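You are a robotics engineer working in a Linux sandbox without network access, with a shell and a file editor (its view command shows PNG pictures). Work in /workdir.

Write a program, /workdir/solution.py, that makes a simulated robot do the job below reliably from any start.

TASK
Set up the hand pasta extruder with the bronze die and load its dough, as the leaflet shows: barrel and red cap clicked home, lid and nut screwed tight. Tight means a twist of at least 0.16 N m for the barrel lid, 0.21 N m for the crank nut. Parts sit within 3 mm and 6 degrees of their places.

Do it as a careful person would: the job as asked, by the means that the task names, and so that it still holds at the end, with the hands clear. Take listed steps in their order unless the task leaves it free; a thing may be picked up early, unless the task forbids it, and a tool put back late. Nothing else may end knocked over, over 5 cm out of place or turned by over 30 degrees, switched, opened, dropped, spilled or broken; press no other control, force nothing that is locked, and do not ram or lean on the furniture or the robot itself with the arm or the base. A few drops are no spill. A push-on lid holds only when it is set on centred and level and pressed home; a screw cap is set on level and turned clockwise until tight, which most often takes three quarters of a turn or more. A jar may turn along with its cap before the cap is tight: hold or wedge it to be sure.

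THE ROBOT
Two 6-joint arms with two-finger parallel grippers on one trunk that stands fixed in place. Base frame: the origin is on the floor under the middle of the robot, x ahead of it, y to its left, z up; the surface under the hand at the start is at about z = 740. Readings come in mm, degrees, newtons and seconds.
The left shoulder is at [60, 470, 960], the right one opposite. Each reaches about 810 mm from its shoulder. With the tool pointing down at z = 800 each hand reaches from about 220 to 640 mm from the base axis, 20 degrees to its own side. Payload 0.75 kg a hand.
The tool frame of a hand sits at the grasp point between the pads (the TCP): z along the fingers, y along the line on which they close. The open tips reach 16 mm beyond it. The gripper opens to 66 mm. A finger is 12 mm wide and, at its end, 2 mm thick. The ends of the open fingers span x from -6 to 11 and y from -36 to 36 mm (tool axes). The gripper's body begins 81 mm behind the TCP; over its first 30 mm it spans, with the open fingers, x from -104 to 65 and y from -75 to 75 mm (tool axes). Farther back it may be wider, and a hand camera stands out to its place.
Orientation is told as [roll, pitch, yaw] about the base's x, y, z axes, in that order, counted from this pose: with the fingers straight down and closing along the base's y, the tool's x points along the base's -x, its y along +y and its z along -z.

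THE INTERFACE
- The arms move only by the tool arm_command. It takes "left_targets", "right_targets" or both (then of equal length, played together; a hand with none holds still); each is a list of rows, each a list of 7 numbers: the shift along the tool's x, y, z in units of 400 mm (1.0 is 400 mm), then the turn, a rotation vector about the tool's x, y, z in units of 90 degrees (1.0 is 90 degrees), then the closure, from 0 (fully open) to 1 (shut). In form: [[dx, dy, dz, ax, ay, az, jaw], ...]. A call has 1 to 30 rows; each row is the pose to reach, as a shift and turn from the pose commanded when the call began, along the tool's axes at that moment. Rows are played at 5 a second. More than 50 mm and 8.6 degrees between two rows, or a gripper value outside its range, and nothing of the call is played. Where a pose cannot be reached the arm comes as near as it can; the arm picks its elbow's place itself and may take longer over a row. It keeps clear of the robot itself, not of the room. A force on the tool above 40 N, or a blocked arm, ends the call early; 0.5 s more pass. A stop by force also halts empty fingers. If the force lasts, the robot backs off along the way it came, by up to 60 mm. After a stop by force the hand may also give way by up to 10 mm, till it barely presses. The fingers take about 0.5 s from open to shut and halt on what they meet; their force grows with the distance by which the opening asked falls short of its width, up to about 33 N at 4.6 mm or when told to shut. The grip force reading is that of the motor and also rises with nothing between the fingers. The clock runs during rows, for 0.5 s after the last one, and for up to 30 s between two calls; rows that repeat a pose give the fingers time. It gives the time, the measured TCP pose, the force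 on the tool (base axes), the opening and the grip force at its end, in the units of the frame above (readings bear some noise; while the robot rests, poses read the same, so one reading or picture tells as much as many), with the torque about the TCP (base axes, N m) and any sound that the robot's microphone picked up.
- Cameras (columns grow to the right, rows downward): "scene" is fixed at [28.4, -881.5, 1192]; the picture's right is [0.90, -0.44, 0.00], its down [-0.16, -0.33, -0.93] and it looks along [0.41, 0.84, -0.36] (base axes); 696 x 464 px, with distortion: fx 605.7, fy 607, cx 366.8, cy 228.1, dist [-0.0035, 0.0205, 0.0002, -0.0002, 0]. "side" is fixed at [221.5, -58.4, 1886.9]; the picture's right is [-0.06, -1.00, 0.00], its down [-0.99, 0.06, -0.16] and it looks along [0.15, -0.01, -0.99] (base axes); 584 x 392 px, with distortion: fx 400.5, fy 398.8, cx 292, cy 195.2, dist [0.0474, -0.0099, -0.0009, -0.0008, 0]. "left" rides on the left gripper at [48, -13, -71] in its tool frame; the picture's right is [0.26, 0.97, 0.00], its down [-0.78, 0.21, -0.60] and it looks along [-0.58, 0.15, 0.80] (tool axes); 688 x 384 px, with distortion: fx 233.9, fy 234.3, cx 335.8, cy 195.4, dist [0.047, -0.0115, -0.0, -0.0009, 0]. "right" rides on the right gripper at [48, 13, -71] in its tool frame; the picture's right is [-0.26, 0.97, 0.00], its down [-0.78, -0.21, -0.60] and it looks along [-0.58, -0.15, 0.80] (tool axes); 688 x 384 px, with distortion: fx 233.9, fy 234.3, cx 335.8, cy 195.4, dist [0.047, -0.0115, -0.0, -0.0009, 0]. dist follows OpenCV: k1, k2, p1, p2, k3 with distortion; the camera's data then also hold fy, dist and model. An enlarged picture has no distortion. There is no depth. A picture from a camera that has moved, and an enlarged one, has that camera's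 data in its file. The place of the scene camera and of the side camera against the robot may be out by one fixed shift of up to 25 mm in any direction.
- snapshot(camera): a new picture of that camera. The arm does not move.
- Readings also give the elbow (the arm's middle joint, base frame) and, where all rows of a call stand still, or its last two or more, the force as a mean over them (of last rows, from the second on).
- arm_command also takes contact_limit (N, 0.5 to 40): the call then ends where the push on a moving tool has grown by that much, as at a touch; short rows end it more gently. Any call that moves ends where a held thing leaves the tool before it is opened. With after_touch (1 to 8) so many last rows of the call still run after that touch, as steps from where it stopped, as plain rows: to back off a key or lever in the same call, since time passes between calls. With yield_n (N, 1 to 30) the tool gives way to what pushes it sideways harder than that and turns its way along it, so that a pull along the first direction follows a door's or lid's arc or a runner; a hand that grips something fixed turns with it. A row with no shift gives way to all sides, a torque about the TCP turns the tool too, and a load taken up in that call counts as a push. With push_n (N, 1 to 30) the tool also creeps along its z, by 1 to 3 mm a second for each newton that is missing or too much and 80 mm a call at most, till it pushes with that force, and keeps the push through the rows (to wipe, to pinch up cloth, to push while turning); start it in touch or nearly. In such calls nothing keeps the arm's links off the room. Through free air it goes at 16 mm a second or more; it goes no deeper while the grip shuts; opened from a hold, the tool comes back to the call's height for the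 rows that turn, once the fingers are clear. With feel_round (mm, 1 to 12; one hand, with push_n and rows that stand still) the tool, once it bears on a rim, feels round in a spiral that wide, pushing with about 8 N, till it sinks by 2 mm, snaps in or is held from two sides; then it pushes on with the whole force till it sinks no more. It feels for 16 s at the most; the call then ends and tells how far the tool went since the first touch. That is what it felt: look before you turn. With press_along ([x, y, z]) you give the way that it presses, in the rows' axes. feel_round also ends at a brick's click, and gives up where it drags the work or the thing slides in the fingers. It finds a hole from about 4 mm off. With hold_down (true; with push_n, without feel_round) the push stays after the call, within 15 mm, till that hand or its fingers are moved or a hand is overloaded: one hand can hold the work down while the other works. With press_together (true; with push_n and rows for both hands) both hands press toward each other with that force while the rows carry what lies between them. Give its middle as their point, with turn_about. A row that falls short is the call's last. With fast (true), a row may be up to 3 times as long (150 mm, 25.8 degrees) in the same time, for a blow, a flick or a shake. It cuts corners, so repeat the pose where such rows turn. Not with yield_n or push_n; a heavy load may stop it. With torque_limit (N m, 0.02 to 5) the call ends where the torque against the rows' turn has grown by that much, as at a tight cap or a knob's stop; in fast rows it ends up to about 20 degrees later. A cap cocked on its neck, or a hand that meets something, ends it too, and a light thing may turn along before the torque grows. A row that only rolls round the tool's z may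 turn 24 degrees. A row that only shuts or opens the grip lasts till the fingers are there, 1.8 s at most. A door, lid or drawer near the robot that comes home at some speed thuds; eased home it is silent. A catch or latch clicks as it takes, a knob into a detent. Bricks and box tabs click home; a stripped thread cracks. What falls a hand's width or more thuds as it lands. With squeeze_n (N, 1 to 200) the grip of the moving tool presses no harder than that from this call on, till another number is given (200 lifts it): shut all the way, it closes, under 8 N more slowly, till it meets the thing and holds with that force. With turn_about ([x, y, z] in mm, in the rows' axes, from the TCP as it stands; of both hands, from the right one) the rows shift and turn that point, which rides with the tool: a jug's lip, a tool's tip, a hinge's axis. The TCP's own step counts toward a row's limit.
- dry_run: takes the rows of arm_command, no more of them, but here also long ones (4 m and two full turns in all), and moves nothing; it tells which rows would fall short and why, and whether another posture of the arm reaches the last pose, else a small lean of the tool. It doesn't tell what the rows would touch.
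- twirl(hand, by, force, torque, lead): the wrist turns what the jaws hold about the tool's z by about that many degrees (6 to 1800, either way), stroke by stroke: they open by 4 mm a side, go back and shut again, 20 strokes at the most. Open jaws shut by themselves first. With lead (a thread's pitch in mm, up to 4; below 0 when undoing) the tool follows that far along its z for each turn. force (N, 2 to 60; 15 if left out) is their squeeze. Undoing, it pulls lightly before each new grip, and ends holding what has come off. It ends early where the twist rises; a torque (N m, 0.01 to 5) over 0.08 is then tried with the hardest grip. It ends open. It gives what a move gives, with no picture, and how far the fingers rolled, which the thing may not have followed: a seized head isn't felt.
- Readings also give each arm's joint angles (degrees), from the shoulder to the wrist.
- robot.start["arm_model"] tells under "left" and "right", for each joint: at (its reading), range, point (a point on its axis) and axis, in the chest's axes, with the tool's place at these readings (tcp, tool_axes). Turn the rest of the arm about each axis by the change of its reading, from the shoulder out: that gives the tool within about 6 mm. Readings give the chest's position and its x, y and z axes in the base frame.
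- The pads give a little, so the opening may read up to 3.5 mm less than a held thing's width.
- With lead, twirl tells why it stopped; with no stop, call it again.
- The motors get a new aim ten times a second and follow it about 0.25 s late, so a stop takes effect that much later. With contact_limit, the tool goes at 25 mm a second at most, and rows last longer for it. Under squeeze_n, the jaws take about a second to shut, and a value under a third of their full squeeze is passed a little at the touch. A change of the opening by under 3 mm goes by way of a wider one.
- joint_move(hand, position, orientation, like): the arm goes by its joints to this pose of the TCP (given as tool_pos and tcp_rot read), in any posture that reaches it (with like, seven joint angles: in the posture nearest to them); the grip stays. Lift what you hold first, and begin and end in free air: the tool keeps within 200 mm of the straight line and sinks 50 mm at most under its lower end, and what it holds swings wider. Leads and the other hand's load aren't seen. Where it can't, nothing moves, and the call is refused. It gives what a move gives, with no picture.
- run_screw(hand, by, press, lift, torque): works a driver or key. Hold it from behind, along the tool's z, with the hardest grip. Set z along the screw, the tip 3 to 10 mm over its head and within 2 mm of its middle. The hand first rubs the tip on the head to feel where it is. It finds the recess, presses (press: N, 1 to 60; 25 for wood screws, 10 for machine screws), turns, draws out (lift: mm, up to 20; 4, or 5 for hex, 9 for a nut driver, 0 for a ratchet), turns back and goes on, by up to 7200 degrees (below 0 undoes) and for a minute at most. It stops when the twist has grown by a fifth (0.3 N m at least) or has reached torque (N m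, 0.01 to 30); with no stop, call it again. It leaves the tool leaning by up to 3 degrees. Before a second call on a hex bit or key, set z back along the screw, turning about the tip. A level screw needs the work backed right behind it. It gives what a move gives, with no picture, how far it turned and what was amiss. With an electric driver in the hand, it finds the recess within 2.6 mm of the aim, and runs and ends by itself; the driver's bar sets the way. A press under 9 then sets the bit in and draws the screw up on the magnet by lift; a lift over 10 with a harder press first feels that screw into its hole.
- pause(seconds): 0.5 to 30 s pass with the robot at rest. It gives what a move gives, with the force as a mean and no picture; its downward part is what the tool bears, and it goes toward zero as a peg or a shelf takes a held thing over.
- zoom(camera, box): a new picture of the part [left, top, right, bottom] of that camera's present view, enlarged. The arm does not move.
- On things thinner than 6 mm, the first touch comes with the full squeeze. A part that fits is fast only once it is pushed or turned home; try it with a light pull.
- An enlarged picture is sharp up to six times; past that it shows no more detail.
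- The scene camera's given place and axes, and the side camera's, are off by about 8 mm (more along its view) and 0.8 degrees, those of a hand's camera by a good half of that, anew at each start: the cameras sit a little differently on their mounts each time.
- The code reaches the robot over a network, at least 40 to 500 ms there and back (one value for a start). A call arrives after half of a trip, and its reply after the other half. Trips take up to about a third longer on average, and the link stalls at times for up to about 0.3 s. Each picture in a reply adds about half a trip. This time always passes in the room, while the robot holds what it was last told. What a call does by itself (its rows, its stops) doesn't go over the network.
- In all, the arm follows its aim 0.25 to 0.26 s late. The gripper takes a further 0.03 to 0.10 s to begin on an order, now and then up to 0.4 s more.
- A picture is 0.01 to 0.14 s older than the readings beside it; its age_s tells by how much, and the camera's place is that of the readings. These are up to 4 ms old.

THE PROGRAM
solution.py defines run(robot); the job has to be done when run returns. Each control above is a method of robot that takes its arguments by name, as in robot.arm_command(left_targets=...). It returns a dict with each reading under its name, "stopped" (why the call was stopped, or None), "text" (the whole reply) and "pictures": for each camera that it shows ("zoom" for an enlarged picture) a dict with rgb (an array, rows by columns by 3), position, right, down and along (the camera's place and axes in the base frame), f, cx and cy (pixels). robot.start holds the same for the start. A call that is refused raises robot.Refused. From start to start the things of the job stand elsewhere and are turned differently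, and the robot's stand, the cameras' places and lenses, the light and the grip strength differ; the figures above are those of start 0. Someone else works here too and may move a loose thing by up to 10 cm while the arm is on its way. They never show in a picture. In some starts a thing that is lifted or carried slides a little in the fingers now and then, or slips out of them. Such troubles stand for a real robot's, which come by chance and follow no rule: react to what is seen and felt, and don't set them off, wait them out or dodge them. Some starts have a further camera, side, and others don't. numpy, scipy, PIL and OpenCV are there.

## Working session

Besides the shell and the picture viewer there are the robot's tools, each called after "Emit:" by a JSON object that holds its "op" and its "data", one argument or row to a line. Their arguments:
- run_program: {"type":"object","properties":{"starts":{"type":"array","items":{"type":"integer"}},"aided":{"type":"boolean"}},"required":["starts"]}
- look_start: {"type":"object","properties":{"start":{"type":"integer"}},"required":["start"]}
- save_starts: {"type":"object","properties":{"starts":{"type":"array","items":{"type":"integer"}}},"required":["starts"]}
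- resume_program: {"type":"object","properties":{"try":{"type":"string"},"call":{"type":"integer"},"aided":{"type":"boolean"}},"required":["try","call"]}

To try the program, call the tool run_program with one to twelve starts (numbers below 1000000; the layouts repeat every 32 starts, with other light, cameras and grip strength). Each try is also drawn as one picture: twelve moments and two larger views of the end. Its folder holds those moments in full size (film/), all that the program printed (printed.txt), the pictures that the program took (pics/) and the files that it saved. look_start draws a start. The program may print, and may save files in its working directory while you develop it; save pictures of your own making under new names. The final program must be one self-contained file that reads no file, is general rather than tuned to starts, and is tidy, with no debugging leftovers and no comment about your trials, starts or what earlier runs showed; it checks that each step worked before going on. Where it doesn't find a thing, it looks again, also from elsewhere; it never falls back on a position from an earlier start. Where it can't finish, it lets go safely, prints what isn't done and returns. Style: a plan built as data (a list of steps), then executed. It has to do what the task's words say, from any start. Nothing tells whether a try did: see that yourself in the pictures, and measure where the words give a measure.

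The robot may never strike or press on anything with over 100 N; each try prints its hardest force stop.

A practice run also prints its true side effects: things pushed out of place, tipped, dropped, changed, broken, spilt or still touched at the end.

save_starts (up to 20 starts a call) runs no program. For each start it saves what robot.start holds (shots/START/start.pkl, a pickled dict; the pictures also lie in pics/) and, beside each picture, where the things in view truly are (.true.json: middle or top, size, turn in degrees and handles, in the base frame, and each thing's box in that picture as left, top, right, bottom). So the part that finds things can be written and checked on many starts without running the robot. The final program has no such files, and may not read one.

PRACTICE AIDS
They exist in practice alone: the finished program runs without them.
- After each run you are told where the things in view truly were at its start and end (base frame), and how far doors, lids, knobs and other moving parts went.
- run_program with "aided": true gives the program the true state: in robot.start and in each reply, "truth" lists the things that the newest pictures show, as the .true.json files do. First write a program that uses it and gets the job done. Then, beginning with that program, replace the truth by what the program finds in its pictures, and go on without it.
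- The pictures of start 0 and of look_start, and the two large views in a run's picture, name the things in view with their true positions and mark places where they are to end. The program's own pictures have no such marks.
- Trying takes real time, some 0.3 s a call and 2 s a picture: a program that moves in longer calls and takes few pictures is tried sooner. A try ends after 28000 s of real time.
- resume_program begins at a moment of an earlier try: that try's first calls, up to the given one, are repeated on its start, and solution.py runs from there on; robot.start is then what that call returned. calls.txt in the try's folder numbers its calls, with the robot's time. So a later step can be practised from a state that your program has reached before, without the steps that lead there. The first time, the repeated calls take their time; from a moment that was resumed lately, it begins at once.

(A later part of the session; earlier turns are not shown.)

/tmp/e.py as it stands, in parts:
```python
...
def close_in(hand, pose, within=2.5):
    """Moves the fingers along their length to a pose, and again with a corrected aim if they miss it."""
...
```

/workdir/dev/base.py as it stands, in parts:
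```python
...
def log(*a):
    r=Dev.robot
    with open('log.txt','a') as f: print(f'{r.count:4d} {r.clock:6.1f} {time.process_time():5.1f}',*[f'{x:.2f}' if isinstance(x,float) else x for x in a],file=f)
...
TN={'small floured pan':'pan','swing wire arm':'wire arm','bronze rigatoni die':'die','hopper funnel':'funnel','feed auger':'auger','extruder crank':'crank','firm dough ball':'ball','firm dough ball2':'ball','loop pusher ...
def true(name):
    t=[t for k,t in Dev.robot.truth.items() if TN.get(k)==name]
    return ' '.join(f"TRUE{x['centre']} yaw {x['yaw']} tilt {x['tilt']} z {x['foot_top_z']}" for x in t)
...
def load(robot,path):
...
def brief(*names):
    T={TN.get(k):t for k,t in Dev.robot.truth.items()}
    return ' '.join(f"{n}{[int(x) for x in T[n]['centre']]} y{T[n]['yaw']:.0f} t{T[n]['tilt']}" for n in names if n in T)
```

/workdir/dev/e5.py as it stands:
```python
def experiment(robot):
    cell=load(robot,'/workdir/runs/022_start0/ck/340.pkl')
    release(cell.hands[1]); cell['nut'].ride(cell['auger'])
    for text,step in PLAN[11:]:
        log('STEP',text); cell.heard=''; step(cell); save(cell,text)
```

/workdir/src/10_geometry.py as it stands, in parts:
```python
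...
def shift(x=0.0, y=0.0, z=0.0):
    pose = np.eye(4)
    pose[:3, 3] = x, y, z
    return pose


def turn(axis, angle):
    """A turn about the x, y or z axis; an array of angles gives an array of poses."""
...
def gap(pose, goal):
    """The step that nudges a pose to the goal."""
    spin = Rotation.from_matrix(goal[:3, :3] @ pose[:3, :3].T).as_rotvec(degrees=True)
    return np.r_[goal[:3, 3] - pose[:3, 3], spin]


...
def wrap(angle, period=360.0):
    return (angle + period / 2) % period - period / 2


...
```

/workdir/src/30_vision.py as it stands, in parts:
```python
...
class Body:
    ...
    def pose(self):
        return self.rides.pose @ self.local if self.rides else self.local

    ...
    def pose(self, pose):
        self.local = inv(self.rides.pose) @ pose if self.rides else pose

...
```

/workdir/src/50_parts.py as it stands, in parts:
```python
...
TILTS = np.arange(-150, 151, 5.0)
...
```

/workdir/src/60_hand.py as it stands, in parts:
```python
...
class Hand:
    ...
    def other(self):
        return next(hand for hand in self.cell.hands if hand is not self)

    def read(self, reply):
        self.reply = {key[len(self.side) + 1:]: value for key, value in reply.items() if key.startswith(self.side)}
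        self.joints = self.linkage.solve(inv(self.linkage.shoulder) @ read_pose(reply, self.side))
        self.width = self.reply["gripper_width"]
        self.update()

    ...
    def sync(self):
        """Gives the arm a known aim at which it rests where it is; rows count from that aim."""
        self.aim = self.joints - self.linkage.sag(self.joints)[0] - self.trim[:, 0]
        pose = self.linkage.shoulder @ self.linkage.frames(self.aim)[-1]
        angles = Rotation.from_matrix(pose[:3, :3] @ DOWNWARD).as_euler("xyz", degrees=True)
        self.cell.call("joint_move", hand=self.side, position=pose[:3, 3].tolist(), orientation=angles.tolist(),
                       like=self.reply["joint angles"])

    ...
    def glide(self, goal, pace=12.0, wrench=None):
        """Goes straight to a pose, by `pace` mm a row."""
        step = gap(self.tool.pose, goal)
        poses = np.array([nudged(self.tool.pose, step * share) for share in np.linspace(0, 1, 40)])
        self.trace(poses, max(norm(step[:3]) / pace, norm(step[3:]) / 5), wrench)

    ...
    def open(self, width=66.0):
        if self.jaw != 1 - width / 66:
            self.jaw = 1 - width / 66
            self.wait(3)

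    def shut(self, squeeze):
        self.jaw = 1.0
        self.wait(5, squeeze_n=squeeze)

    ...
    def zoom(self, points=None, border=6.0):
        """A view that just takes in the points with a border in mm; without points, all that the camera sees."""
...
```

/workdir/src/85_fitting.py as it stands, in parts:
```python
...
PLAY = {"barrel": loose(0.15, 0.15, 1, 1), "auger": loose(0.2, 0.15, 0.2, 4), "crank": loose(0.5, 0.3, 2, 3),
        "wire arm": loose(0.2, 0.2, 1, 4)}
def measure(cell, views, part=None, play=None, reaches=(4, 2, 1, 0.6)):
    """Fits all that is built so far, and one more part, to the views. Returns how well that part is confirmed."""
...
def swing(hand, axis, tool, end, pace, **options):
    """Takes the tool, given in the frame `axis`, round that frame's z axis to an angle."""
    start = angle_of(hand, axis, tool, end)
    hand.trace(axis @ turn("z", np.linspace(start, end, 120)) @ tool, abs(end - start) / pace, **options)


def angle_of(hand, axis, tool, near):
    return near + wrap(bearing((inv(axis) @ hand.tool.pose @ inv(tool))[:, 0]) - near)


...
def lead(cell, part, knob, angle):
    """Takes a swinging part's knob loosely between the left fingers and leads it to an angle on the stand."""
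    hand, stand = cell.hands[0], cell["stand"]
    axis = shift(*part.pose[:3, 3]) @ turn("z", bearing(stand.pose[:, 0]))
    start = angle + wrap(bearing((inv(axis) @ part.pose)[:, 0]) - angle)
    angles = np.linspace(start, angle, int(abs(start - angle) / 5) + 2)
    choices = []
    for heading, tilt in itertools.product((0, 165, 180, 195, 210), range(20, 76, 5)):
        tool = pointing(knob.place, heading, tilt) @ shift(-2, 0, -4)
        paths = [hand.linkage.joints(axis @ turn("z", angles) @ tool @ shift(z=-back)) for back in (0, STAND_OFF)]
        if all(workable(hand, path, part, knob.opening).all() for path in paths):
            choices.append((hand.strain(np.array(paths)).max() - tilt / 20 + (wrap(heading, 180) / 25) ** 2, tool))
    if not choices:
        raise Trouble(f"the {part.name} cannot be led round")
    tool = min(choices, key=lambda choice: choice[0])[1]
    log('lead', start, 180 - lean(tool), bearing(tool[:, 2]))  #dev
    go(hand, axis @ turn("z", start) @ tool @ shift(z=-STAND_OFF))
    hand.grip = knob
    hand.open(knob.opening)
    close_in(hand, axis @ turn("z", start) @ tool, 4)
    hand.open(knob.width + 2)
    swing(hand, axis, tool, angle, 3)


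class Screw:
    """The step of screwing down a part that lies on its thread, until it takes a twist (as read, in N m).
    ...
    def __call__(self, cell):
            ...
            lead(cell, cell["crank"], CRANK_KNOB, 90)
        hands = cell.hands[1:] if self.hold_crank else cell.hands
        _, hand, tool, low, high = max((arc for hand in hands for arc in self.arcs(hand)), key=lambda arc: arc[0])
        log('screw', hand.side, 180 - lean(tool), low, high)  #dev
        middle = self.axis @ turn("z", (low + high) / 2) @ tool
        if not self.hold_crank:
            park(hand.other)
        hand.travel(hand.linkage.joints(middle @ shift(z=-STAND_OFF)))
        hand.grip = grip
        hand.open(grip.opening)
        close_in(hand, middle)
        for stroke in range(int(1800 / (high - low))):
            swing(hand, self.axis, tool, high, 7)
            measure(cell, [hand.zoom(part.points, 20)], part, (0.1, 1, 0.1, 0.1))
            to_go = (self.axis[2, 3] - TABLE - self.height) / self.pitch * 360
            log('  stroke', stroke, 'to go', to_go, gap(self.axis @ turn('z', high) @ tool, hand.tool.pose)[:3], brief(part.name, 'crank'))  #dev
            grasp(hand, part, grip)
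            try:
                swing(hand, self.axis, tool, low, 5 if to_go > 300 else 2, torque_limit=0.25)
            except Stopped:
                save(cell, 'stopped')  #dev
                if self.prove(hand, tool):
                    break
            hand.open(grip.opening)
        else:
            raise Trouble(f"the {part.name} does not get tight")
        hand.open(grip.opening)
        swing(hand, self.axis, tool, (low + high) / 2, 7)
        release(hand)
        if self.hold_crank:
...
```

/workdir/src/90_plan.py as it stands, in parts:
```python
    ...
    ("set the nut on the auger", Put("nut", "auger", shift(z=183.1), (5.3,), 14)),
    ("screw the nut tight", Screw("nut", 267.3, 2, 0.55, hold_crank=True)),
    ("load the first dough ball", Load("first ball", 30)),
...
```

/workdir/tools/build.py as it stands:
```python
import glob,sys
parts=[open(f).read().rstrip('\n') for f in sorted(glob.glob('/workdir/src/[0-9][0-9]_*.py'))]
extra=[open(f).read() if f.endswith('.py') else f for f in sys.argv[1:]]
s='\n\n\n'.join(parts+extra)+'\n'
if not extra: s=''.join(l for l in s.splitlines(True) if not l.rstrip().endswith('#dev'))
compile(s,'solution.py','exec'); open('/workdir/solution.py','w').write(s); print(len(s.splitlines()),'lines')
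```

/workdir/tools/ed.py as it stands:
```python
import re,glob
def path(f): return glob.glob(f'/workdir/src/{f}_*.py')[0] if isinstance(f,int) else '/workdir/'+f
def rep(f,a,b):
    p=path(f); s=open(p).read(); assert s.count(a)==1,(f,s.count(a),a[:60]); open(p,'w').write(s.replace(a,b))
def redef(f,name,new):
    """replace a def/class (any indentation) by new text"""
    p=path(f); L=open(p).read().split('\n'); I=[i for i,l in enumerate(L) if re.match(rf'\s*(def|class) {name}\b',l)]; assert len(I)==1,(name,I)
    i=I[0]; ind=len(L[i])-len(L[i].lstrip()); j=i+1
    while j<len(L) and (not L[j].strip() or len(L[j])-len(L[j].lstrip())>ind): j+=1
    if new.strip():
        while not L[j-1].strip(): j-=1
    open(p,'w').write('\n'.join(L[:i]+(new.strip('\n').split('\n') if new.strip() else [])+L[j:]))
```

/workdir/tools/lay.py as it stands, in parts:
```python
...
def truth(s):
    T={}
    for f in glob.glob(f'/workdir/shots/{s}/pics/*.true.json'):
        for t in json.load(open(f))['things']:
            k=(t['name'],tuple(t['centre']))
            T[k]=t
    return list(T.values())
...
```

View /workdir/view/a.png

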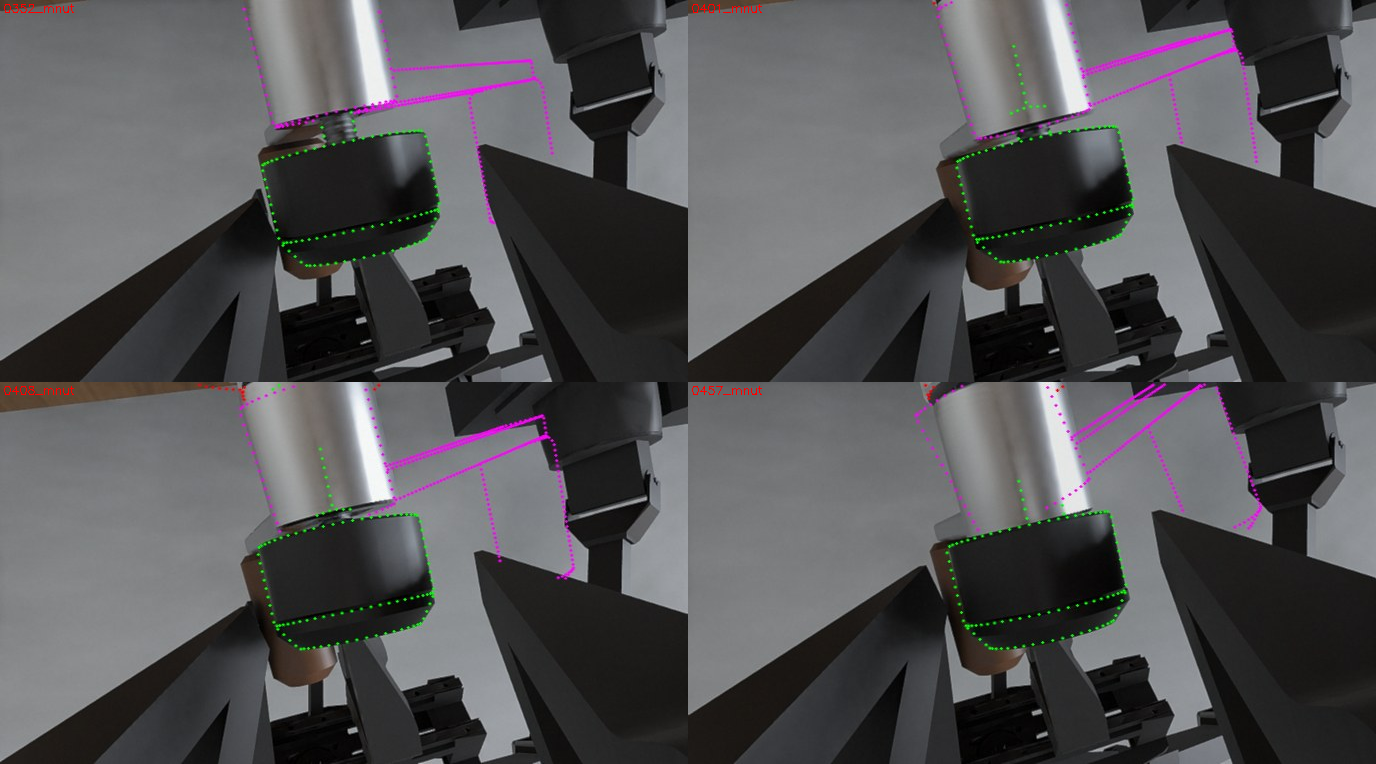

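```bash
cd /workdir && python3 - <<'E'
exec(open('tools/ed.py').read())
rep(85,'''    swing(hand, axis, tool, angle, 3)
''','''    swing(hand, axis, tool, angle, 3)
    hub = part.rides if part.rides.name in PLAY else part
    hub.local = hub.local @ turn("z", angle - start)
''')
rep(85,'''        for stroke in range(int(1800 / (high - low))):
            swing(hand, self.axis, tool, high, 7)
            measure(cell, [hand.zoom(part.points, 20)], part, (0.1, 1, 0.1, 0.1))
''','''        for stroke in range(int(3600 / (high - low))):
            swing(hand, self.axis, tool, high, 7)
            tool = shift(z=0.3 * gap(hand.tool.pose, self.axis @ true_tool)[2]) @ tool
            measure(cell, [hand.zoom(part.points, 20)], part, (0.05, 0.3, 0.1, 0.1))
''')
rep(85,'''        hand.grip = grip
        hand.open(grip.opening)
        close_in(hand, middle)
''','''        hand.grip, true_tool = grip, tool
        hand.open(grip.opening)
        close_in(hand, middle)
''')
rep(85,'''torque_limit=0.25)
''','''torque_limit=0.25)
                part.local = shift(z=-self.pitch * (high - low) / 360) @ part.local
                log('   end', hand.reply['torque'], hand.width, hand.other.reply['contact_force'])  #dev
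''')
rep(85,'5 if to_go > 300 else 2','7 if to_go > 300 else 2')
rep(90,'267.3, 2, 0.55','267.3, 1, 0.55')
E
python3 tools/build.py dev/base.py dev/e5.py
```

```text
1910 lines
```

Emit:
{"op": "resume_program", "data": {
  "try": "022_start0",
  "call": 340,
  "aided": true
}}

```text
start 0: the program ran to its end; ended at 1316 s after 216 calls; force stops 0; side effects: none; picture: runs/030_start0/film.png
truly, at the start (base frame, mm): small floured pan middle [315.0, 118.0, 750.0], turned -175.0 degrees; swing wire arm middle [401.0, 437.0, 751.0], turned 90.0 degrees; bronze rigatoni die middle [390.0, -184.0, 751.0], turned -165.0 degrees; hopper funnel middle [523.0, 204.0, 758.0], turned -82.0 degrees; feed auger middle [610.0, -134.0, 834.0], turned 101.0 degrees; extruder crank middle [293.0, -325.0, 751.0], turned -83.0 degrees; firm dough ball middle [590.0, 276.0, 754.0], turned -146.0 degrees; firm dough ball middle [431.0, 226.0, 754.0], turned -3.0 degrees; loop pusher middle [449.0, 318.0, 786.0], turned 86.0 degrees; post cap middle [273.0, -41.0, 748.0], turned -165.0 degrees; extruder barrel middle [562.0, -469.0, 815.0], turned 85.0 degrees; barrel lid middle [629.0, 41.0, 755.0], turned 176.0 degrees; crank nut middle [389.0, -353.0, 749.0], turned -50.0 degrees; steel spaghetti die middle [306.0, -115.0, 751.0], turned -90.0 degrees; extruder stand middle [481.0, 6.0, 785.0], turned -90.0 degrees; dough board middle [521.0, 315.0, 744.0], turned -90.0 degrees
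truly, at the end (base frame, mm): small floured pan middle [315.0, 118.0, 750.0], turned -175.0 degrees; swing wire arm middle [410.0, 118.0, 801.0], turned 165.0 degrees; hopper funnel middle [472.0, -53.0, 940.0], turned -168.0 degrees; feed auger middle [472.0, 10.0, 928.0], turned 75.0 degrees; extruder crank middle [477.0, 62.0, 1016.0], turned 83.0 degrees; firm dough ball middle [590.0, 276.0, 754.0], turned -146.0 degrees; firm dough ball middle [431.0, 226.0, 754.0], turned -3.0 degrees; loop pusher middle [449.0, 318.0, 786.0], turned 86.0 degrees; post cap middle [471.0, 88.0, 821.0], turned -142.0 degrees; extruder barrel middle [472.0, -20.0, 897.0], turned -91.0 degrees; barrel lid middle [473.0, 14.0, 973.0], turned -162.0 degrees; crank nut middle [472.0, 20.0, 1018.0], turned 63.0 degrees; extruder stand middle [481.0, 6.0, 785.0], turned -90.0 degrees; steel spaghetti die middle [306.0, -115.0, 751.0], turned -90.0 degrees; leaflet middle [776.0, -16.0, 873.0], turned -91.0 degrees; dough board middle [521.0, 315.0, 744.0], turned -90.0 degrees
<run_path>.Trouble: the nut is not between the fingers
```

```bash
cd /workdir && tools/lg 030 | grep -v "measure nut" | cut -c1-220 | awk 'NR<12 || NR>34'
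```

```text
 342 799.1 1 STEP screw the nut tight
 342 799.1 1.2 lead 136.22 50.00 180.00
 346 812.4 1.2 close in [-0.5 -0.6 0.7]
 348 819.4 1.4 screw right 60.00 2.50 112.50
 350 827.7 1.4 close in [-0.3 0.6 0.1]
 352 831.4 1.6 stroke 0 to go 2502.03 [-0.4 0.1 10.2] nut[472, 2, 1023] y-163 t1 crank[472, 47, 1015] y89 t5
 355 840.9 1.6 end [-0.18, 0.05, -0.02] 26.70 [1.3, 0, 0.8]
 359 849.9 1.9 stroke 1 to go 2356.02 [0.9 0.3 -1 ] nut[473, 2, 1022] y87 t1 crank[473, 46, 1016] y89 t5
 362 859.4 1.9 end [0.12, -0.02, 0.13] 26.70 [0.6, -1, -0.3]
 366 868.2 2.1 stroke 2 to go 2263.79 [-0.1 0.6 1.1] nut[471, 2, 1022] y-25 t1 crank[473, 46, 1016] y86 t5
 369 878.9 2.1 end [0.01, -0.14, -0.01] 26.90 [1.6, -0.3, -0.1]
 453 1109.4 5.3 end [0.02, -0.06, 0.12] 26.70 [2, 0.2, 0.7]
 457 1118.5 5.5 stroke 15 to go 577.70 [1.1 -1.1 -0.9] nut[472, 2, 1018] y-18 t1 crank[473, 47, 1016] y87 t5
 460 1130.4 5.6 end [0.08, -0.12, -0.01] 26.90 [0.2, -0.2, -0.3]
 464 1139.2 5.8 stroke 16 to go 510.32 [0.6 -0.4 -0.1] nut[472, 2, 1018] y-126 t1 crank[474, 47, 1016] y87 t5
 467 1149 5.9 end [0.07, -0.02, 0.12] 26.70 [-0.3, -1.1, 0.1]
 471 1157.7 6.1 stroke 17 to go 436.58 [-0.3 -1.7 2.8] nut[471, 2, 1018] y125 t1 crank[472, 46, 1017] y87 t3
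 474 1167.2 6.1 end [0.12, -0.16, 0.07] 26.70 [1, -0.3, -0.4]
 478 1176.5 6.3 stroke 18 to go 456.53 [0.8 -1.8 7.2] nut[472, 2, 1017] y16 t1 crank[474, 46, 1017] y88 t2
 481 1186.2 6.3 end [0.03, -0.2, -0.06] 26.70 [0.4, 0.2, -0.3]
 485 1195.3 6.6 stroke 19 to go 241.35 [1.6 -1.3 -3.1] nut[473, 2, 1017] y-96 t1 crank[474, 45, 1018] y89 t2
 488 1212.9 6.6 TEXT arm_command right joints allow a turn about the tool's z of: [90, -250] | stopped in row 23 (right hand): the torque grew by the amount asked; the commanded pose is now the measured one
 489 1213.7 6.6 TEXT joint_move 
 489 1213.7 6.6 CHECKPOINT stopped
 491 1215.5 6.7 prove 1.50 -0.75 [-0.2, -0.07, 0.04] 26.50 [0.6, 0.1, -0.4] nut[469, 2, 1017] y165 t1 crank[475, 44, 1019] y82 t1 barrel[470, -27, 892] y-91 t1
 493 1217.4 6.7 prove 3.00 -2.43 [-0.11, -0.02, 0.23] 26.50 [0.6, 0, 0.9] nut[469, 2, 1017] y163 t1 crank[476, 44, 1019] y81 t1 barrel[470, -27, 892] y-91 t1
 495 1219.3 6.7 prove 4.50 -3.73 [-0.14, 0, 0.3] 26.50 [0.8, 0.1, 0.2] nut[469, 2, 1017] y162 t1 crank[477, 44, 1019] y80 t1 barrel[470, -27, 892] y-91 t1
 497 1221.2 6.7 prove 6.00 -5.15 [-0.08, -0.02, 0.4] 26.50 [0.5, -0.1, -0.5] nut[469, 2, 1017] y160 t1 crank[477, 45, 1018] y79 t1 barrel[470, -27, 892] y-91 t1
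 499 1223.3 6.8 prove 7.50 -6.74 [-0.16, 0.06, 0.21] 26.50 [1.2, 0.7, 0.3] nut[468, 2, 1017] y159 t2 crank[477, 44, 1018] y78 t1 barrel[470, -26, 893] y-91 t1
 501 1225.2 6.8 prove 9.00 -8.07 [-0.3, 0.25, 0.36] 26.50 [3.1, -0.6, 0.1] nut[468, 3, 1017] y157 t2 crank[478, 45, 1018] y78 t2 barrel[470, -26, 893] y-91 t1
 503 1227.1 6.8 prove 10.50 -9.50 [-0.13, 0.06, 0.38] 26.50 [2.8, -2, -0.3] nut[468, 3, 1017] y156 t2 crank[477, 45, 1018] y77 t2 barrel[470, -26, 893] y-91 t1
 505 1229 6.8 prove 12.00 -11.11 [-0.08, 0.05, 0.36] 26.50 [2.3, -0.4, -0.2] nut[467, 3, 1017] y154 t2 crank[477, 45, 1018] y77 t2 barrel[470, -26, 893] y-91 t1
 507 1230.9 6.8 prove 13.50 -12.39 [-0.29, 0.15, 0.37] 26.50 [3.7, 0.2, -0.7] nut[467, 4, 1017] y153 t2 crank[477, 46, 1018] y76 t2 barrel[470, -26, 893] y-91 t1
 509 1232.9 6.9 prove 15.00 -13.93 [-0.09, 0.1, 0.38] 26.50 [3.8, -1.4, 0.1] nut[467, 4, 1017] y151 t2 crank[477, 46, 1018] y76 t2 barrel[470, -26, 893] y-91 t1
 511 1234.8 6.9 prove 16.50 -15.23 [-0.25, 0.2, 0.46] 26.50 [3.7, -1.7, 0] nut[466, 4, 1017] y150 t2 crank[477, 46, 1018] y76 t2 barrel[470, -26, 893] y-91 t2
 513 1236.8 6.9 prove 18.00 -16.61 [-0.16, 0.2, 0.5] 26.50 [3.4, -2, 0.5] nut[466, 4, 1017] y149 t2 crank[477, 46, 1018] y75 t2 barrel[470, -26, 893] y-91 t2
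 517 1246 7.1 stroke 20 to go 179.36 [-0.1 0 1.1] nut[468, 4, 1017] y155 t2 crank[474, 47, 1018] y82 t2
 521 1266.3 7.2 end [-0.06, 0.05, 0.24] 26.70 [2.1, -0.1, 0.9]
 525 1275.3 7.5 stroke 21 to go -76.20 [0.1 -0.8 2.5] nut[469, 4, 1017] y68 t2 crank[474, 47, 1018] y82 t2
 527 1283.9 7.5 TEXT arm_command right joints allow a turn about the tool's z of: [240, -100] | stopped in row 24 (right hand): the held thing left the tool; the commanded pose is now the measured one
 528 1284.8 7.5 CHECKPOINT stopped
 530 1286.5 7.5 prove 1.50 -1.94 [-0.05, 0.06, 0.08] 0.00 [-1.5, 0.6, -1.2] nut[482, 15, 1018] y70 t6 crank[481, 58, 1016] y91 t6 barrel[474, -22, 896] y-91 t5
 532 1288.5 7.6 prove 3.00 -3.20 [0.02, -0.04, -0.04] 0.00 [-1.1, -0.6, -0.7] nut[481, 16, 1018] y70 t6 crank[481, 59, 1016] y90 t6 barrel[474, -22, 896] y-90 t5
 534 1290.4 7.6 prove 4.50 -4.96 [0, 0.07, 0.04] 0.00 [-0.9, 0.2, 0.1] nut[481, 16, 1018] y70 t6 crank[481, 59, 1016] y90 t6 barrel[474, -21, 896] y-90 t5
 536 1292.3 7.6 prove 6.00 -6.16 [-0.02, 0.03, 0.05] 0.00 [-1.4, 0.7, 0.2] nut[481, 16, 1018] y70 t6 crank[481, 59, 1016] y90 t6 barrel[474, -21, 896] y-90 t5
 538 1294.2 7.7 prove 7.50 -7.95 [0.04, -0.04, 0.02] 0.00 [-1.3, 1.2, 0.2] nut[482, 17, 1018] y70 t6 crank[481, 60, 1016] y91 t6 barrel[475, -21, 897] y-90 t5
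 540 1296.4 7.7 prove 9.00 -9.22 [-0.02, 0, 0.04] 0.00 [-0.8, 0.2, 0.2] nut[482, 17, 1018] y71 t6 crank[481, 60, 1016] y91 t6 barrel[475, -21, 897] y-90 t5
 542 1298.3 7.7 prove 10.50 -10.55 [-0.03, 0.13, 0.05] 0.00 [-0.5, 0.5, -0.2] nut[482, 17, 1018] y71 t6 crank[481, 60, 1016] y91 t6 barrel[475, -21, 897] y-90 t5
 544 1300.3 7.7 prove 12.00 -12.17 [-0.01, 0.06, 0.01] 0.00 [-1.5, -0.5, -0.1] nut[482, 17, 1018] y70 t6 crank[481, 60, 1016] y91 t6 barrel[475, -21, 897] y-90 t5
 546 1302.3 7.8 prove 13.50 -13.58 [0.01, -0.03, 0.01] 0.00 [-1.2, 1, -0.2] nut[482, 17, 1018] y70 t6 crank[482, 60, 1016] y90 t6 barrel[475, -21, 897] y-90 t5
 548 1304.2 7.8 prove 15.00 -15.17 [-0.02, 0.05, 0.02] 0.00 [-0.3, 0.2, -1] nut[482, 17, 1018] y70 t6 crank[482, 60, 1016] y90 t6 barrel[475, -21, 897] y-90 t6
 550 1306.3 7.8 prove 16.50 -16.67 [0, -0.06, -0.03] 0.00 [-1.2, -0.1, 0.3] nut[482, 17, 1018] y70 t6 crank[482, 60, 1016] y90 t6 barrel[475, -21, 897] y-90 t6
 552 1308.2 7.8 prove 18.00 -17.89 [-0.04, 0.12, 0.03] 0.00 [-0.1, 0.1, 0.8] nut[482, 17, 1018] y70 t6 crank[482, 60, 1016] y90 t6 barrel[475, -21, 897] y-90 t6
 555 1313.8 8.2 stroke 22 to go 239.73 [2 -2.3 6.3] nut[477, 20, 1018] y66 t6 crank[480, 63, 1016] y86 t7
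 556 1316 8.2 Traceback (most recent call last):
 File "solution.py", line 1896, in run
 try: experiment(robot)
 ~~~~~~~~~~^^^^^^^
 File "solution.py", line 1909, in experiment
 log('STEP',text); cell.heard=''; step(cell); save(cell,text)
 ~~~~^^^^^^
 File "solution.py", line 1746, in __call__
 grasp(hand, part, grip)
 ~~~~~^^^^^^^^^^^^^^^^^^
 File "solution.py", line 1439, in grasp
 raise Trouble(f"the {part.name} is not between the fingers")
<run_path>.Trouble: the nut is not between the fingers

 556 1316 8.2 END
```

```bash
cd /workdir && python3 - <<'E'
import json,glob
for s in range(20):
    T={}
    for f in glob.glob(f'shots/{s}/pics/*.true.json'):
        d=json.load(open(f)); d=d if isinstance(d,list) else d.get('things',d)
        for t in d: T[t['name']]=t
    print(s,[T.get(n,{}).get('yaw') for n in ('feed auger','crank nut')],end='; ')
print(T['feed auger'])
E
grep -h "auger" runs/016*/log.txt runs/021*/log.txt runs/022*/log.txt | grep -i "true\|auger\[" | tail -8 | cut -c1-250; tail -5 runs/030*/printed.txt | cut -c1-600; ls runs/030*
```

```text
0 [101.0, -50.0]; 1 [164.0, 29.0]; 2 [-23.0, 46.0]; 3 [52.0, -158.0]; 4 [-139.0, -91.0]; 5 [-65.0, -146.0]; 6 [116.0, 13.0]; 7 [51.0, -116.0]; 8 [48.0, -154.0]; 9 [84.0, 24.0]; 10 [-168.0, 2.0]; 11 [-61.0, 141.0]; 12 [-131.0, 98.0]; 13 [-10.0, 77.0]; 14 [126.0, 172.0]; 15 [-5.0, -76.0]; 16 [-105.0, 90.0]; 17 [-25.0, -12.0]; 18 [123.0, 7.0]; 19 [131.0, 97.0]; {'name': 'feed auger', 'centre': [292.0, -227.0, 834.0], 'size': [38.0, 37.0, 189.0], 'yaw': 131.0, 'tilt': 0, 'foot_top_z': [740.0, 929.0]}
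 205  452.9  26.7   VERIFY auger [-1.1 -0.5  0.8 -0.5  0.3  0.4] 0.93 TRUE[470.0, 0.0, 925.0] yaw 133.0 tilt 0 z [831.0, 1020.0]
    swing(other,level,inv(crank.local),0,a,3); state(other,'turned',level@turn('z',a)@tool); other.zoom(); log(true('crank'),true('auger'),true('nut')); save(cell,'crank held')
<run_path>.Trouble: the nut is not between the fingers
calls.txt
ck
film
film.png
log.txt
moves.pkl
o
pics
printed.txt
solution.py
views.pkl
```

```bash
cd /workdir && cat > dev/e7.py <<'E'
def experiment(robot):
    cell=load(robot,'/workdir/runs/030_start0/ck/489.pkl'); L,R=cell.hands
    nut=cell['nut']; grip=nut.kind.grips[0]; R.grip=grip; R.jaw=1-grip.opening/66; R.sync()
    axis=cell['stand'].pose@shift(z=267.8); tool=grip.poses[TILTS==60,0][0]
    l0=L.tool.pose[:3,3].copy()
    def Y(n): return [t for k,t in robot.truth.items() if TN.get(k)==n][0]['yaw']
    for stroke in range(3):
        R.open(grip.opening); swing(R,axis,tool,100,7); R.shut(200); off=np.zeros(3); a=100
        while a>5:
            d=(L.tool.pose[:3,3]-l0)[0]
            a-=7 if d<4 else 3.5
            R.glide(shift(*off)@axis@turn('z',a)@tool)
            miss=gap(R.tool.pose,axis@turn('z',a)@tool)[:3]; off+=0.7*miss*[1,1,0.3]
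            robot.zoom(camera='scene',box=[0,0,696,464])
            log(stroke,a,f"hand {angle_of(R,axis,tool,0):.1f} nut {Y('nut')} rel {wrap(Y('nut')-Y('auger'))} aug {Y('auger')} Tz {R.reply['torque'][2]}",'dL',L.tool.pose[:3,3]-l0,L.reply['contact_force'][0],'off',off,brief('nut','crank'))
            if (L.tool.pose[:3,3]-l0)[0]>24: break
    R.open(grip.opening); robot.zoom(camera='scene',box=[0,0,696,464])
E
python3 tools/build.py dev/base.py dev/e7.py
```

```text
1922 lines
```

Emit:
{"op": "resume_program", "data": {
  "try": "030_start0",
  "call": 485,
  "aided": true
}}

```text
start 0: the program ran to its end; ended at 1348 s after 127 calls; force stops 0; side effects: hp nut is still touched; picture: runs/031_start0/film.png
truly, at the start (base frame, mm): small floured pan middle [315.0, 118.0, 750.0], turned -175.0 degrees; swing wire arm middle [401.0, 437.0, 751.0], turned 90.0 degrees; bronze rigatoni die middle [390.0, -184.0, 751.0], turned -165.0 degrees; hopper funnel middle [523.0, 204.0, 758.0], turned -82.0 degrees; feed auger middle [610.0, -134.0, 834.0], turned 101.0 degrees; extruder crank middle [293.0, -325.0, 751.0], turned -83.0 degrees; firm dough ball middle [590.0, 276.0, 754.0], turned -146.0 degrees; firm dough ball middle [431.0, 226.0, 754.0], turned -3.0 degrees; loop pusher middle [449.0, 318.0, 786.0], turned 86.0 degrees; post cap middle [273.0, -41.0, 748.0], turned -165.0 degrees; extruder barrel middle [562.0, -469.0, 815.0], turned 85.0 degrees; barrel lid middle [629.0, 41.0, 755.0], turned 176.0 degrees; crank nut middle [389.0, -353.0, 749.0], turned -50.0 degrees; steel spaghetti die middle [306.0, -115.0, 751.0], turned -90.0 degrees; extruder stand middle [481.0, 6.0, 785.0], turned -90.0 degrees; dough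 board middle [521.0, 315.0, 744.0], turned -90.0 degrees
truly, at the end (base frame, mm): small floured pan middle [315.0, 118.0, 750.0], turned -175.0 degrees; swing wire arm middle [410.0, 118.0, 801.0], turned 165.0 degrees; hopper funnel middle [470.0, -64.0, 932.0], turned -168.0 degrees; feed auger middle [472.0, -1.0, 925.0], turned 77.0 degrees; extruder crank middle [475.0, 40.0, 1020.0], turned 86.0 degrees; firm dough ball middle [590.0, 276.0, 754.0], turned -146.0 degrees; firm dough ball middle [431.0, 226.0, 754.0], turned -3.0 degrees; loop pusher middle [449.0, 318.0, 786.0], turned 86.0 degrees; post cap middle [471.0, 88.0, 821.0], turned -142.0 degrees; extruder barrel middle [471.0, -27.0, 892.0], turned -91.0 degrees; barrel lid middle [472.0, -1.0, 970.0], turned -163.0 degrees; crank nut middle [473.0, -2.0, 1017.0], turned 25.0 degrees; extruder stand middle [481.0, 6.0, 785.0], turned -90.0 degrees; steel spaghetti die middle [306.0, -115.0, 751.0], turned -90.0 degrees; leaflet middle [776.0, -16.0, 873.0], turned -91.0 degrees; dough board middle [521.0, 315.0, 744.0], turned -90.0 degrees
```

```bash
cd /workdir && tools/lg 031 | cut -d' ' -f5- | cut -c1-220 
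```

```text
TEXT joint_move 
0 93 hand 93.1 nut -103 rel 177 aug 80 Tz 0.01 dL [0 0 0.] 0.70 off [-0.8 0.4 -0.4] nut[471, 2, 1017] y-103 t1 crank[473, 45, 1018] y87 t1
0 86 hand 85.9 nut -111 rel 170 aug 79 Tz 0.13 dL [0 0 0.] 0.80 off [-1.2 0.9 -0.7] nut[471, 2, 1017] y-111 t1 crank[473, 45, 1018] y87 t1
0 79 hand 78.9 nut -117 rel 164 aug 79 Tz -0.02 dL [0.1 0 0 ] 1.10 off [-1.2 1.3 -1.1] nut[471, 2, 1017] y-117 t1 crank[473, 45, 1018] y87 t1
0 72 hand 72.2 nut -124 rel 157 aug 79 Tz 0.07 dL [0.1 0 0 ] -0.40 off [-1 1.5 -1.5] nut[471, 2, 1017] y-124 t1 crank[473, 45, 1018] y87 t1
0 65 hand 65.1 nut -131 rel 149 aug 80 Tz -0.01 dL [0.1 0.1 0 ] -0.40 off [-0.9 1.5 -1.9] nut[472, 2, 1017] y-131 t1 crank[474, 45, 1018] y87 t1
0 58 hand 57.9 nut -138 rel 142 aug 80 Tz -0.01 dL [0.1 0.1 0 ] -0.60 off [-1.3 1.3 -2.2] nut[473, 2, 1017] y-138 t1 crank[474, 45, 1018] y88 t1
0 51 hand 51 nut -145 rel 135 aug 80 Tz 0.02 dL [0.2 0.1 0 ] 1.20 off [-1.7 1 -2.5] nut[473, 2, 1017] y-145 t1 crank[474, 45, 1018] y88 t1
0 44 hand 44.2 nut -151 rel 129 aug 80 Tz -0.05 dL [0.2 0.1 0 ] 0.60 off [-1.6 0.7 -2.8] nut[472, 2, 1017] y-151 t1 crank[474, 45, 1018] y88 t1
0 37 hand 36.9 nut -159 rel 121 aug 80 Tz 0.13 dL [0.2 0.1 0 ] 0.70 off [-1.1 1 -3.2] nut[472, 1, 1017] y-159 t1 crank[474, 44, 1019] y88 t1
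0 30 hand 30.4 nut -165 rel 115 aug 80 Tz -0.03 dL [0.4 0.3 0 ] 0.00 off [-0.6 0.2 -3.5] nut[472, 2, 1017] y-165 t1 crank[474, 45, 1018] y88 t1
0 23 hand 23.8 nut -171 rel 110 aug 79 Tz 0.03 dL [0.4 0.3 0 ] -0.10 off [0.3 -0.4 -3.8] nut[472, 1, 1017] y-171 t1 crank[474, 44, 1018] y87 t1
0 16 hand 16.4 nut -179 rel 102 aug 79 Tz 0.17 dL [0.6 0.7 0.1] 0.40 off [0.9 -0.6 -4.2] nut[472, 1, 1017] y-179 t1 crank[474, 44, 1018] y87 t1
0 9 hand 9.7 nut 175 rel 96 aug 79 Tz 0.11 dL [0.9 1 0 ] 1.10 off [1.2 -1.2 -4.6] nut[473, 1, 1017] y175 t1 crank[475, 44, 1018] y88 t1
0 2 hand 2.8 nut 168 rel 89 aug 79 Tz 0.07 dL [1 1.1 0 ] 0.90 off [2.3 -2.3 -4.9] nut[472, 1, 1017] y168 t1 crank[474, 44, 1018] y87 t1
1 93 hand 93.3 nut 161 rel 83 aug 78 Tz 0.17 dL [1 1.1 0 ] 0.60 off [0 0.3 0.1] nut[470, 2, 1017] y161 t1 crank[474, 45, 1018] y86 t1
1 86 hand 86.4 nut 154 rel 77 aug 77 Tz 0.18 dL [1.4 1.5 -0.2] -1.10 off [-0.1 0.4 0.2] nut[471, 2, 1017] y154 t1 crank[474, 45, 1018] y86 t1
1 79 hand 79.4 nut 147 rel 70 aug 77 Tz 0.11 dL [1.5 1.6 -0.1] -0.40 off [0.2 0.6 0.3] nut[471, 2, 1017] y147 t1 crank[474, 45, 1018] y85 t1
1 72 hand 72.5 nut 141 rel 64 aug 77 Tz 0.09 dL [1.8 1.7 -0.1] -1.20 off [0.8 0.7 0.5] nut[471, 2, 1017] y141 t1 crank[474, 45, 1018] y85 t1
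1 65 hand 65.5 nut 134 rel 57 aug 77 Tz 0.18 dL [2.2 1.7 0.1] 0.70 off [1.3 0.7 0.6] nut[471, 2, 1017] y134 t1 crank[474, 45, 1018] y85 t1
1 58 hand 58.6 nut 130 rel 53 aug 77 Tz 0.15 dL [3 2.1 0.3] 0.70 off [2.1 0.1 0.7] nut[471, 3, 1017] y130 t1 crank[475, 45, 1018] y85 t1
1 51 hand 51.2 nut 127 rel 51 aug 76 Tz 0.19 dL [3.3 2.4 0.3] 0.30 off [2.9 -0.7 0.9] nut[471, 3, 1017] y127 t1 crank[475, 46, 1018] y84 t1
1 44 hand 44.6 nut 120 rel 43 aug 77 Tz 0.06 dL [3.6 3.1 0 ] 0.20 off [3.3 -1.9 1.1] nut[472, 3, 1017] y120 t1 crank[476, 46, 1018] y85 t1
1 37 hand 37.8 nut 114 rel 38 aug 76 Tz 0.02 dL [3.9 3.4 0.1] -0.50 off [4.6 -2.9 1.2] nut[471, 3, 1017] y114 t1 crank[475, 45, 1018] y84 t1
1 30 hand 30.9 nut 107 rel 31 aug 76 Tz 0.12 dL [4.1 3.5 0.1] 0.10 off [5.6 -4.3 1.3] nut[471, 3, 1017] y107 t1 crank[476, 46, 1018] y84 t1
1 26.50 hand 27.8 nut 104 rel 28 aug 76 Tz 0.16 dL [4.3 3.6 0.1] 1.20 off [6.6 -5.7 1.4] nut[471, 3, 1017] y104 t1 crank[476, 45, 1018] y84 t1
1 23.00 hand 24.5 nut 101 rel 26 aug 75 Tz 0.13 dL [4.3 3.5 0.2] 0.90 off [7.7 -6.9 1.5] nut[471, 2, 1017] y101 t1 crank[476, 45, 1018] y84 t1
1 19.50 hand 20.7 nut 97 rel 21 aug 76 Tz 0.3 dL [5.1 4.1 0.2] 1.90 off [8.5 -7.3 1.6] nut[472, 1, 1017] y97 t1 crank[476, 44, 1018] y84 t1
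1 16.00 hand 17.1 nut 94 rel 19 aug 75 Tz 0.09 dL [5.5 4.7 0.4] 0.90 off [9.1 -7.6 1.7] nut[472, 1, 1017] y94 t1 crank[477, 43, 1018] y84 t1
1 12.50 hand 13.7 nut 91 rel 16 aug 75 Tz 0.26 dL [5.9 5.1 0.3] 2.50 off [9.8 -8 1.8] nut[472, 1, 1017] y91 t1 crank[477, 43, 1018] y84 t1
1 9.00 hand 10.6 nut 88 rel 13 aug 75 Tz 0.18 dL [6.2 5.3 0.2] 1.30 off [10.2 -8.8 1.9] nut[473, 1, 1017] y88 t1 crank[477, 44, 1018] y84 t1
1 5.50 hand 7.1 nut 84 rel 9 aug 75 Tz 0.11 dL [6.3 5.2 0.3] 1.50 off [10.8 -9.2 2 ] nut[472, 0, 1017] y84 t1 crank[477, 43, 1018] y83 t1
1 2.00 hand 3.8 nut 82 rel 8 aug 74 Tz 0.32 dL [6.6 5.3 0.3] 1.70 off [12.1 -9.9 2.1] nut[471, 0, 1017] y82 t0 crank[477, 43, 1018] y82 t1
2 93 hand 93.6 nut 80 rel 6 aug 74 Tz 0.28 dL [3.8 2.5 0.2] 1.00 off [0.9 -0.2 -0.2] nut[469, 2, 1017] y80 t1 crank[474, 45, 1018] y83 t1
2 86 hand 86.8 nut 74 rel 0 aug 74 Tz 0.3 dL [4.1 2.8 0.1] 1.70 off [2.1 -0.8 -0.4] nut[469, 3, 1017] y74 t1 crank[474, 45, 1018] y82 t1
2 82.50 hand 83.6 nut 71 rel -3 aug 74 Tz 0.39 dL [4.6 2.9 0.2] 1.70 off [3.3 -1.4 -0.6] nut[469, 3, 1017] y71 t1 crank[475, 45, 1018] y82 t2
2 79.00 hand 80.1 nut 67 rel -7 aug 74 Tz 0.26 dL [4.8 3.1 0.2] 1.90 off [4.7 -2.1 -0.8] nut[469, 3, 1017] y67 t1 crank[475, 46, 1018] y82 t2
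2 75.50 hand 77 nut 65 rel -9 aug 74 Tz 0.23 dL [5 3.3 0.2] 1.10 off [5.9 -3 -1 ] nut[469, 3, 1017] y65 t1 crank[475, 46, 1018] y82 t2
2 72.00 hand 73.5 nut 61 rel -13 aug 74 Tz 0.27 dL [5.3 3.7 -0.2] 2.30 off [6.8 -4.1 -1.2] nut[470, 4, 1017] y61 t1 crank[476, 46, 1018] y82 t1
2 68.50 hand 69.9 nut 58 rel -15 aug 73 Tz 0.42 dL [5.7 3.9 -0.2] 3.10 off [7.8 -5.4 -1.4] nut[470, 4, 1017] y58 t1 crank[476, 46, 1018] y82 t2
2 65.00 hand 66.7 nut 55 rel -18 aug 73 Tz 0.34 dL [5.9 4.1 -0.2] 1.40 off [8.6 -6.6 -1.6] nut[470, 4, 1017] y55 t1 crank[476, 46, 1018] y82 t2
2 61.50 hand 63.2 nut 52 rel -21 aug 73 Tz 0.38 dL [5.7 4.2 -0.1] 2.30 off [9.9 -7.9 -1.8] nut[470, 3, 1017] y52 t1 crank[476, 46, 1018] y82 t1
2 58.00 hand 59.7 nut 48 rel -25 aug 73 Tz 0.42 dL [6.1 4.4 0 ] 3.00 off [11 -9.2 -2 ] nut[470, 3, 1017] y48 t1 crank[476, 46, 1018] y82 t1
2 54.50 hand 56.5 nut 46 rel -27 aug 73 Tz 0.26 dL [6.1 4.3 0.3] 2.80 off [12.3 -9.4 -2.3] nut[470, 2, 1017] y46 t1 crank[476, 45, 1018] y82 t1
2 51.00 hand 52.5 nut 43 rel -30 aug 73 Tz 0.32 dL [7.3 5.7 0.3] 2.20 off [12.5 -10.6 -2.4] nut[471, 3, 1017] y43 t1 crank[478, 46, 1018] y82 t1
2 47.50 hand 49.4 nut 40 rel -34 aug 74 Tz 0.15 dL [7 5.6 0.4] 2.50 off [12.8 -11.6 -2.5] nut[472, 3, 1017] y40 t1 crank[477, 46, 1018] y82 t1
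2 44.00 hand 45.8 nut 37 rel -36 aug 73 Tz 0.43 dL [7.5 5.8 0.4] 1.90 off [13 -12.7 -2.7] nut[472, 3, 1016] y37 t1 crank[478, 46, 1018] y82 t1
2 40.50 hand 42.8 nut 35 rel -37 aug 72 Tz 0.45 dL [8 6 0.4] 3.20 off [14 -13.7 -2.8] nut[471, 3, 1017] y35 t1 crank[478, 46, 1018] y81 t1
2 37.00 hand 39.5 nut 35 rel -38 aug 73 Tz 0.38 dL [8 5.9 0.5] 2.00 off [14.6 -14.5 -2.9] nut[472, 3, 1016] y35 t1 crank[478, 45, 1018] y81 t1
2 33.50 hand 35.9 nut 35 rel -38 aug 73 Tz 0.26 dL [7.5 5.7 0.6] 1.80 off [14.7 -14.2 -3.1] nut[472, 1, 1017] y35 t1 crank[478, 43, 1018] y82 t1
2 30.00 hand 32.1 nut 35 rel -39 aug 74 Tz 0.22 dL [7.4 5.6 0.5] 2.40 off [14.2 -13.2 -3.2] nut[473, -1, 1016] y35 t1 crank[478, 42, 1018] y83 t1
2 26.50 hand 28.4 nut 35 rel -40 aug 75 Tz 0.13 dL [7.3 5.7 0.5] 1.90 off [12.7 -12.3 -3.2] nut[474, -1, 1016] y35 t1 crank[479, 42, 1018] y84 t1
2 23.00 hand 24.8 nut 34 rel -41 aug 75 Tz 0.2 dL [7.2 5.6 0.4] 2.70 off [11.1 -11.6 -3.3] nut[474, -1, 1016] y34 t1 crank[479, 42, 1018] y84 t1
2 19.50 hand 21.4 nut 32 rel -42 aug 74 Tz 0.36 dL [7 5.3 0.4] 1.50 off [11 -10.8 -3.4] nut[472, -1, 1016] y32 t0 crank[477, 41, 1019] y82 t0
2 16.00 hand 17.6 nut 30 rel -43 aug 73 Tz 0.17 dL [7.2 5.3 0.5] 2.30 off [10.8 -9.8 -3.5] nut[472, -1, 1016] y30 t0 crank[477, 41, 1019] y82 t0
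2 12.50 hand 14.2 nut 28 rel -45 aug 73 Tz 0.26 dL [7.8 5.9 0.4] 2.20 off [10.7 -9.6 -3.6] nut[471, -1, 1016] y28 t0 crank[478, 42, 1019] y81 t0
2 9.00 hand 10.7 nut 25 rel -47 aug 72 Tz 0.21 dL [7.9 6.3 0.3] 2.30 off [10.9 -9.8 -3.7] nut[471, 0, 1016] y25 t0 crank[477, 42, 1019] y81 t0
2 5.50 hand 7.6 nut 22 rel -50 aug 72 Tz 0.24 dL [8.2 6.7 0.1] 2.70 off [11.2 -10.3 -3.8] nut[470, 0, 1016] y22 t0 crank[478, 43, 1018] y80 t0
2 2.00 hand 4.1 nut 19 rel -53 aug 72 Tz 0.3 dL [8.1 6.5 0.2] 3.30 off [11.6 -10.7 -3.9] nut[470, 0, 1016] y19 t0 crank[477, 43, 1018] y80 t0
END
```

```bash
cd /workdir && for r in 018 019 020 021; do echo == $r; tools/lg $r | grep -v measure | cut -c1-170 | grep -i -B6 -A10 "torque grew" | head -30; done 2>/dev/null | head -90
```

```text
== 018
== 019
== 020
== 021
```

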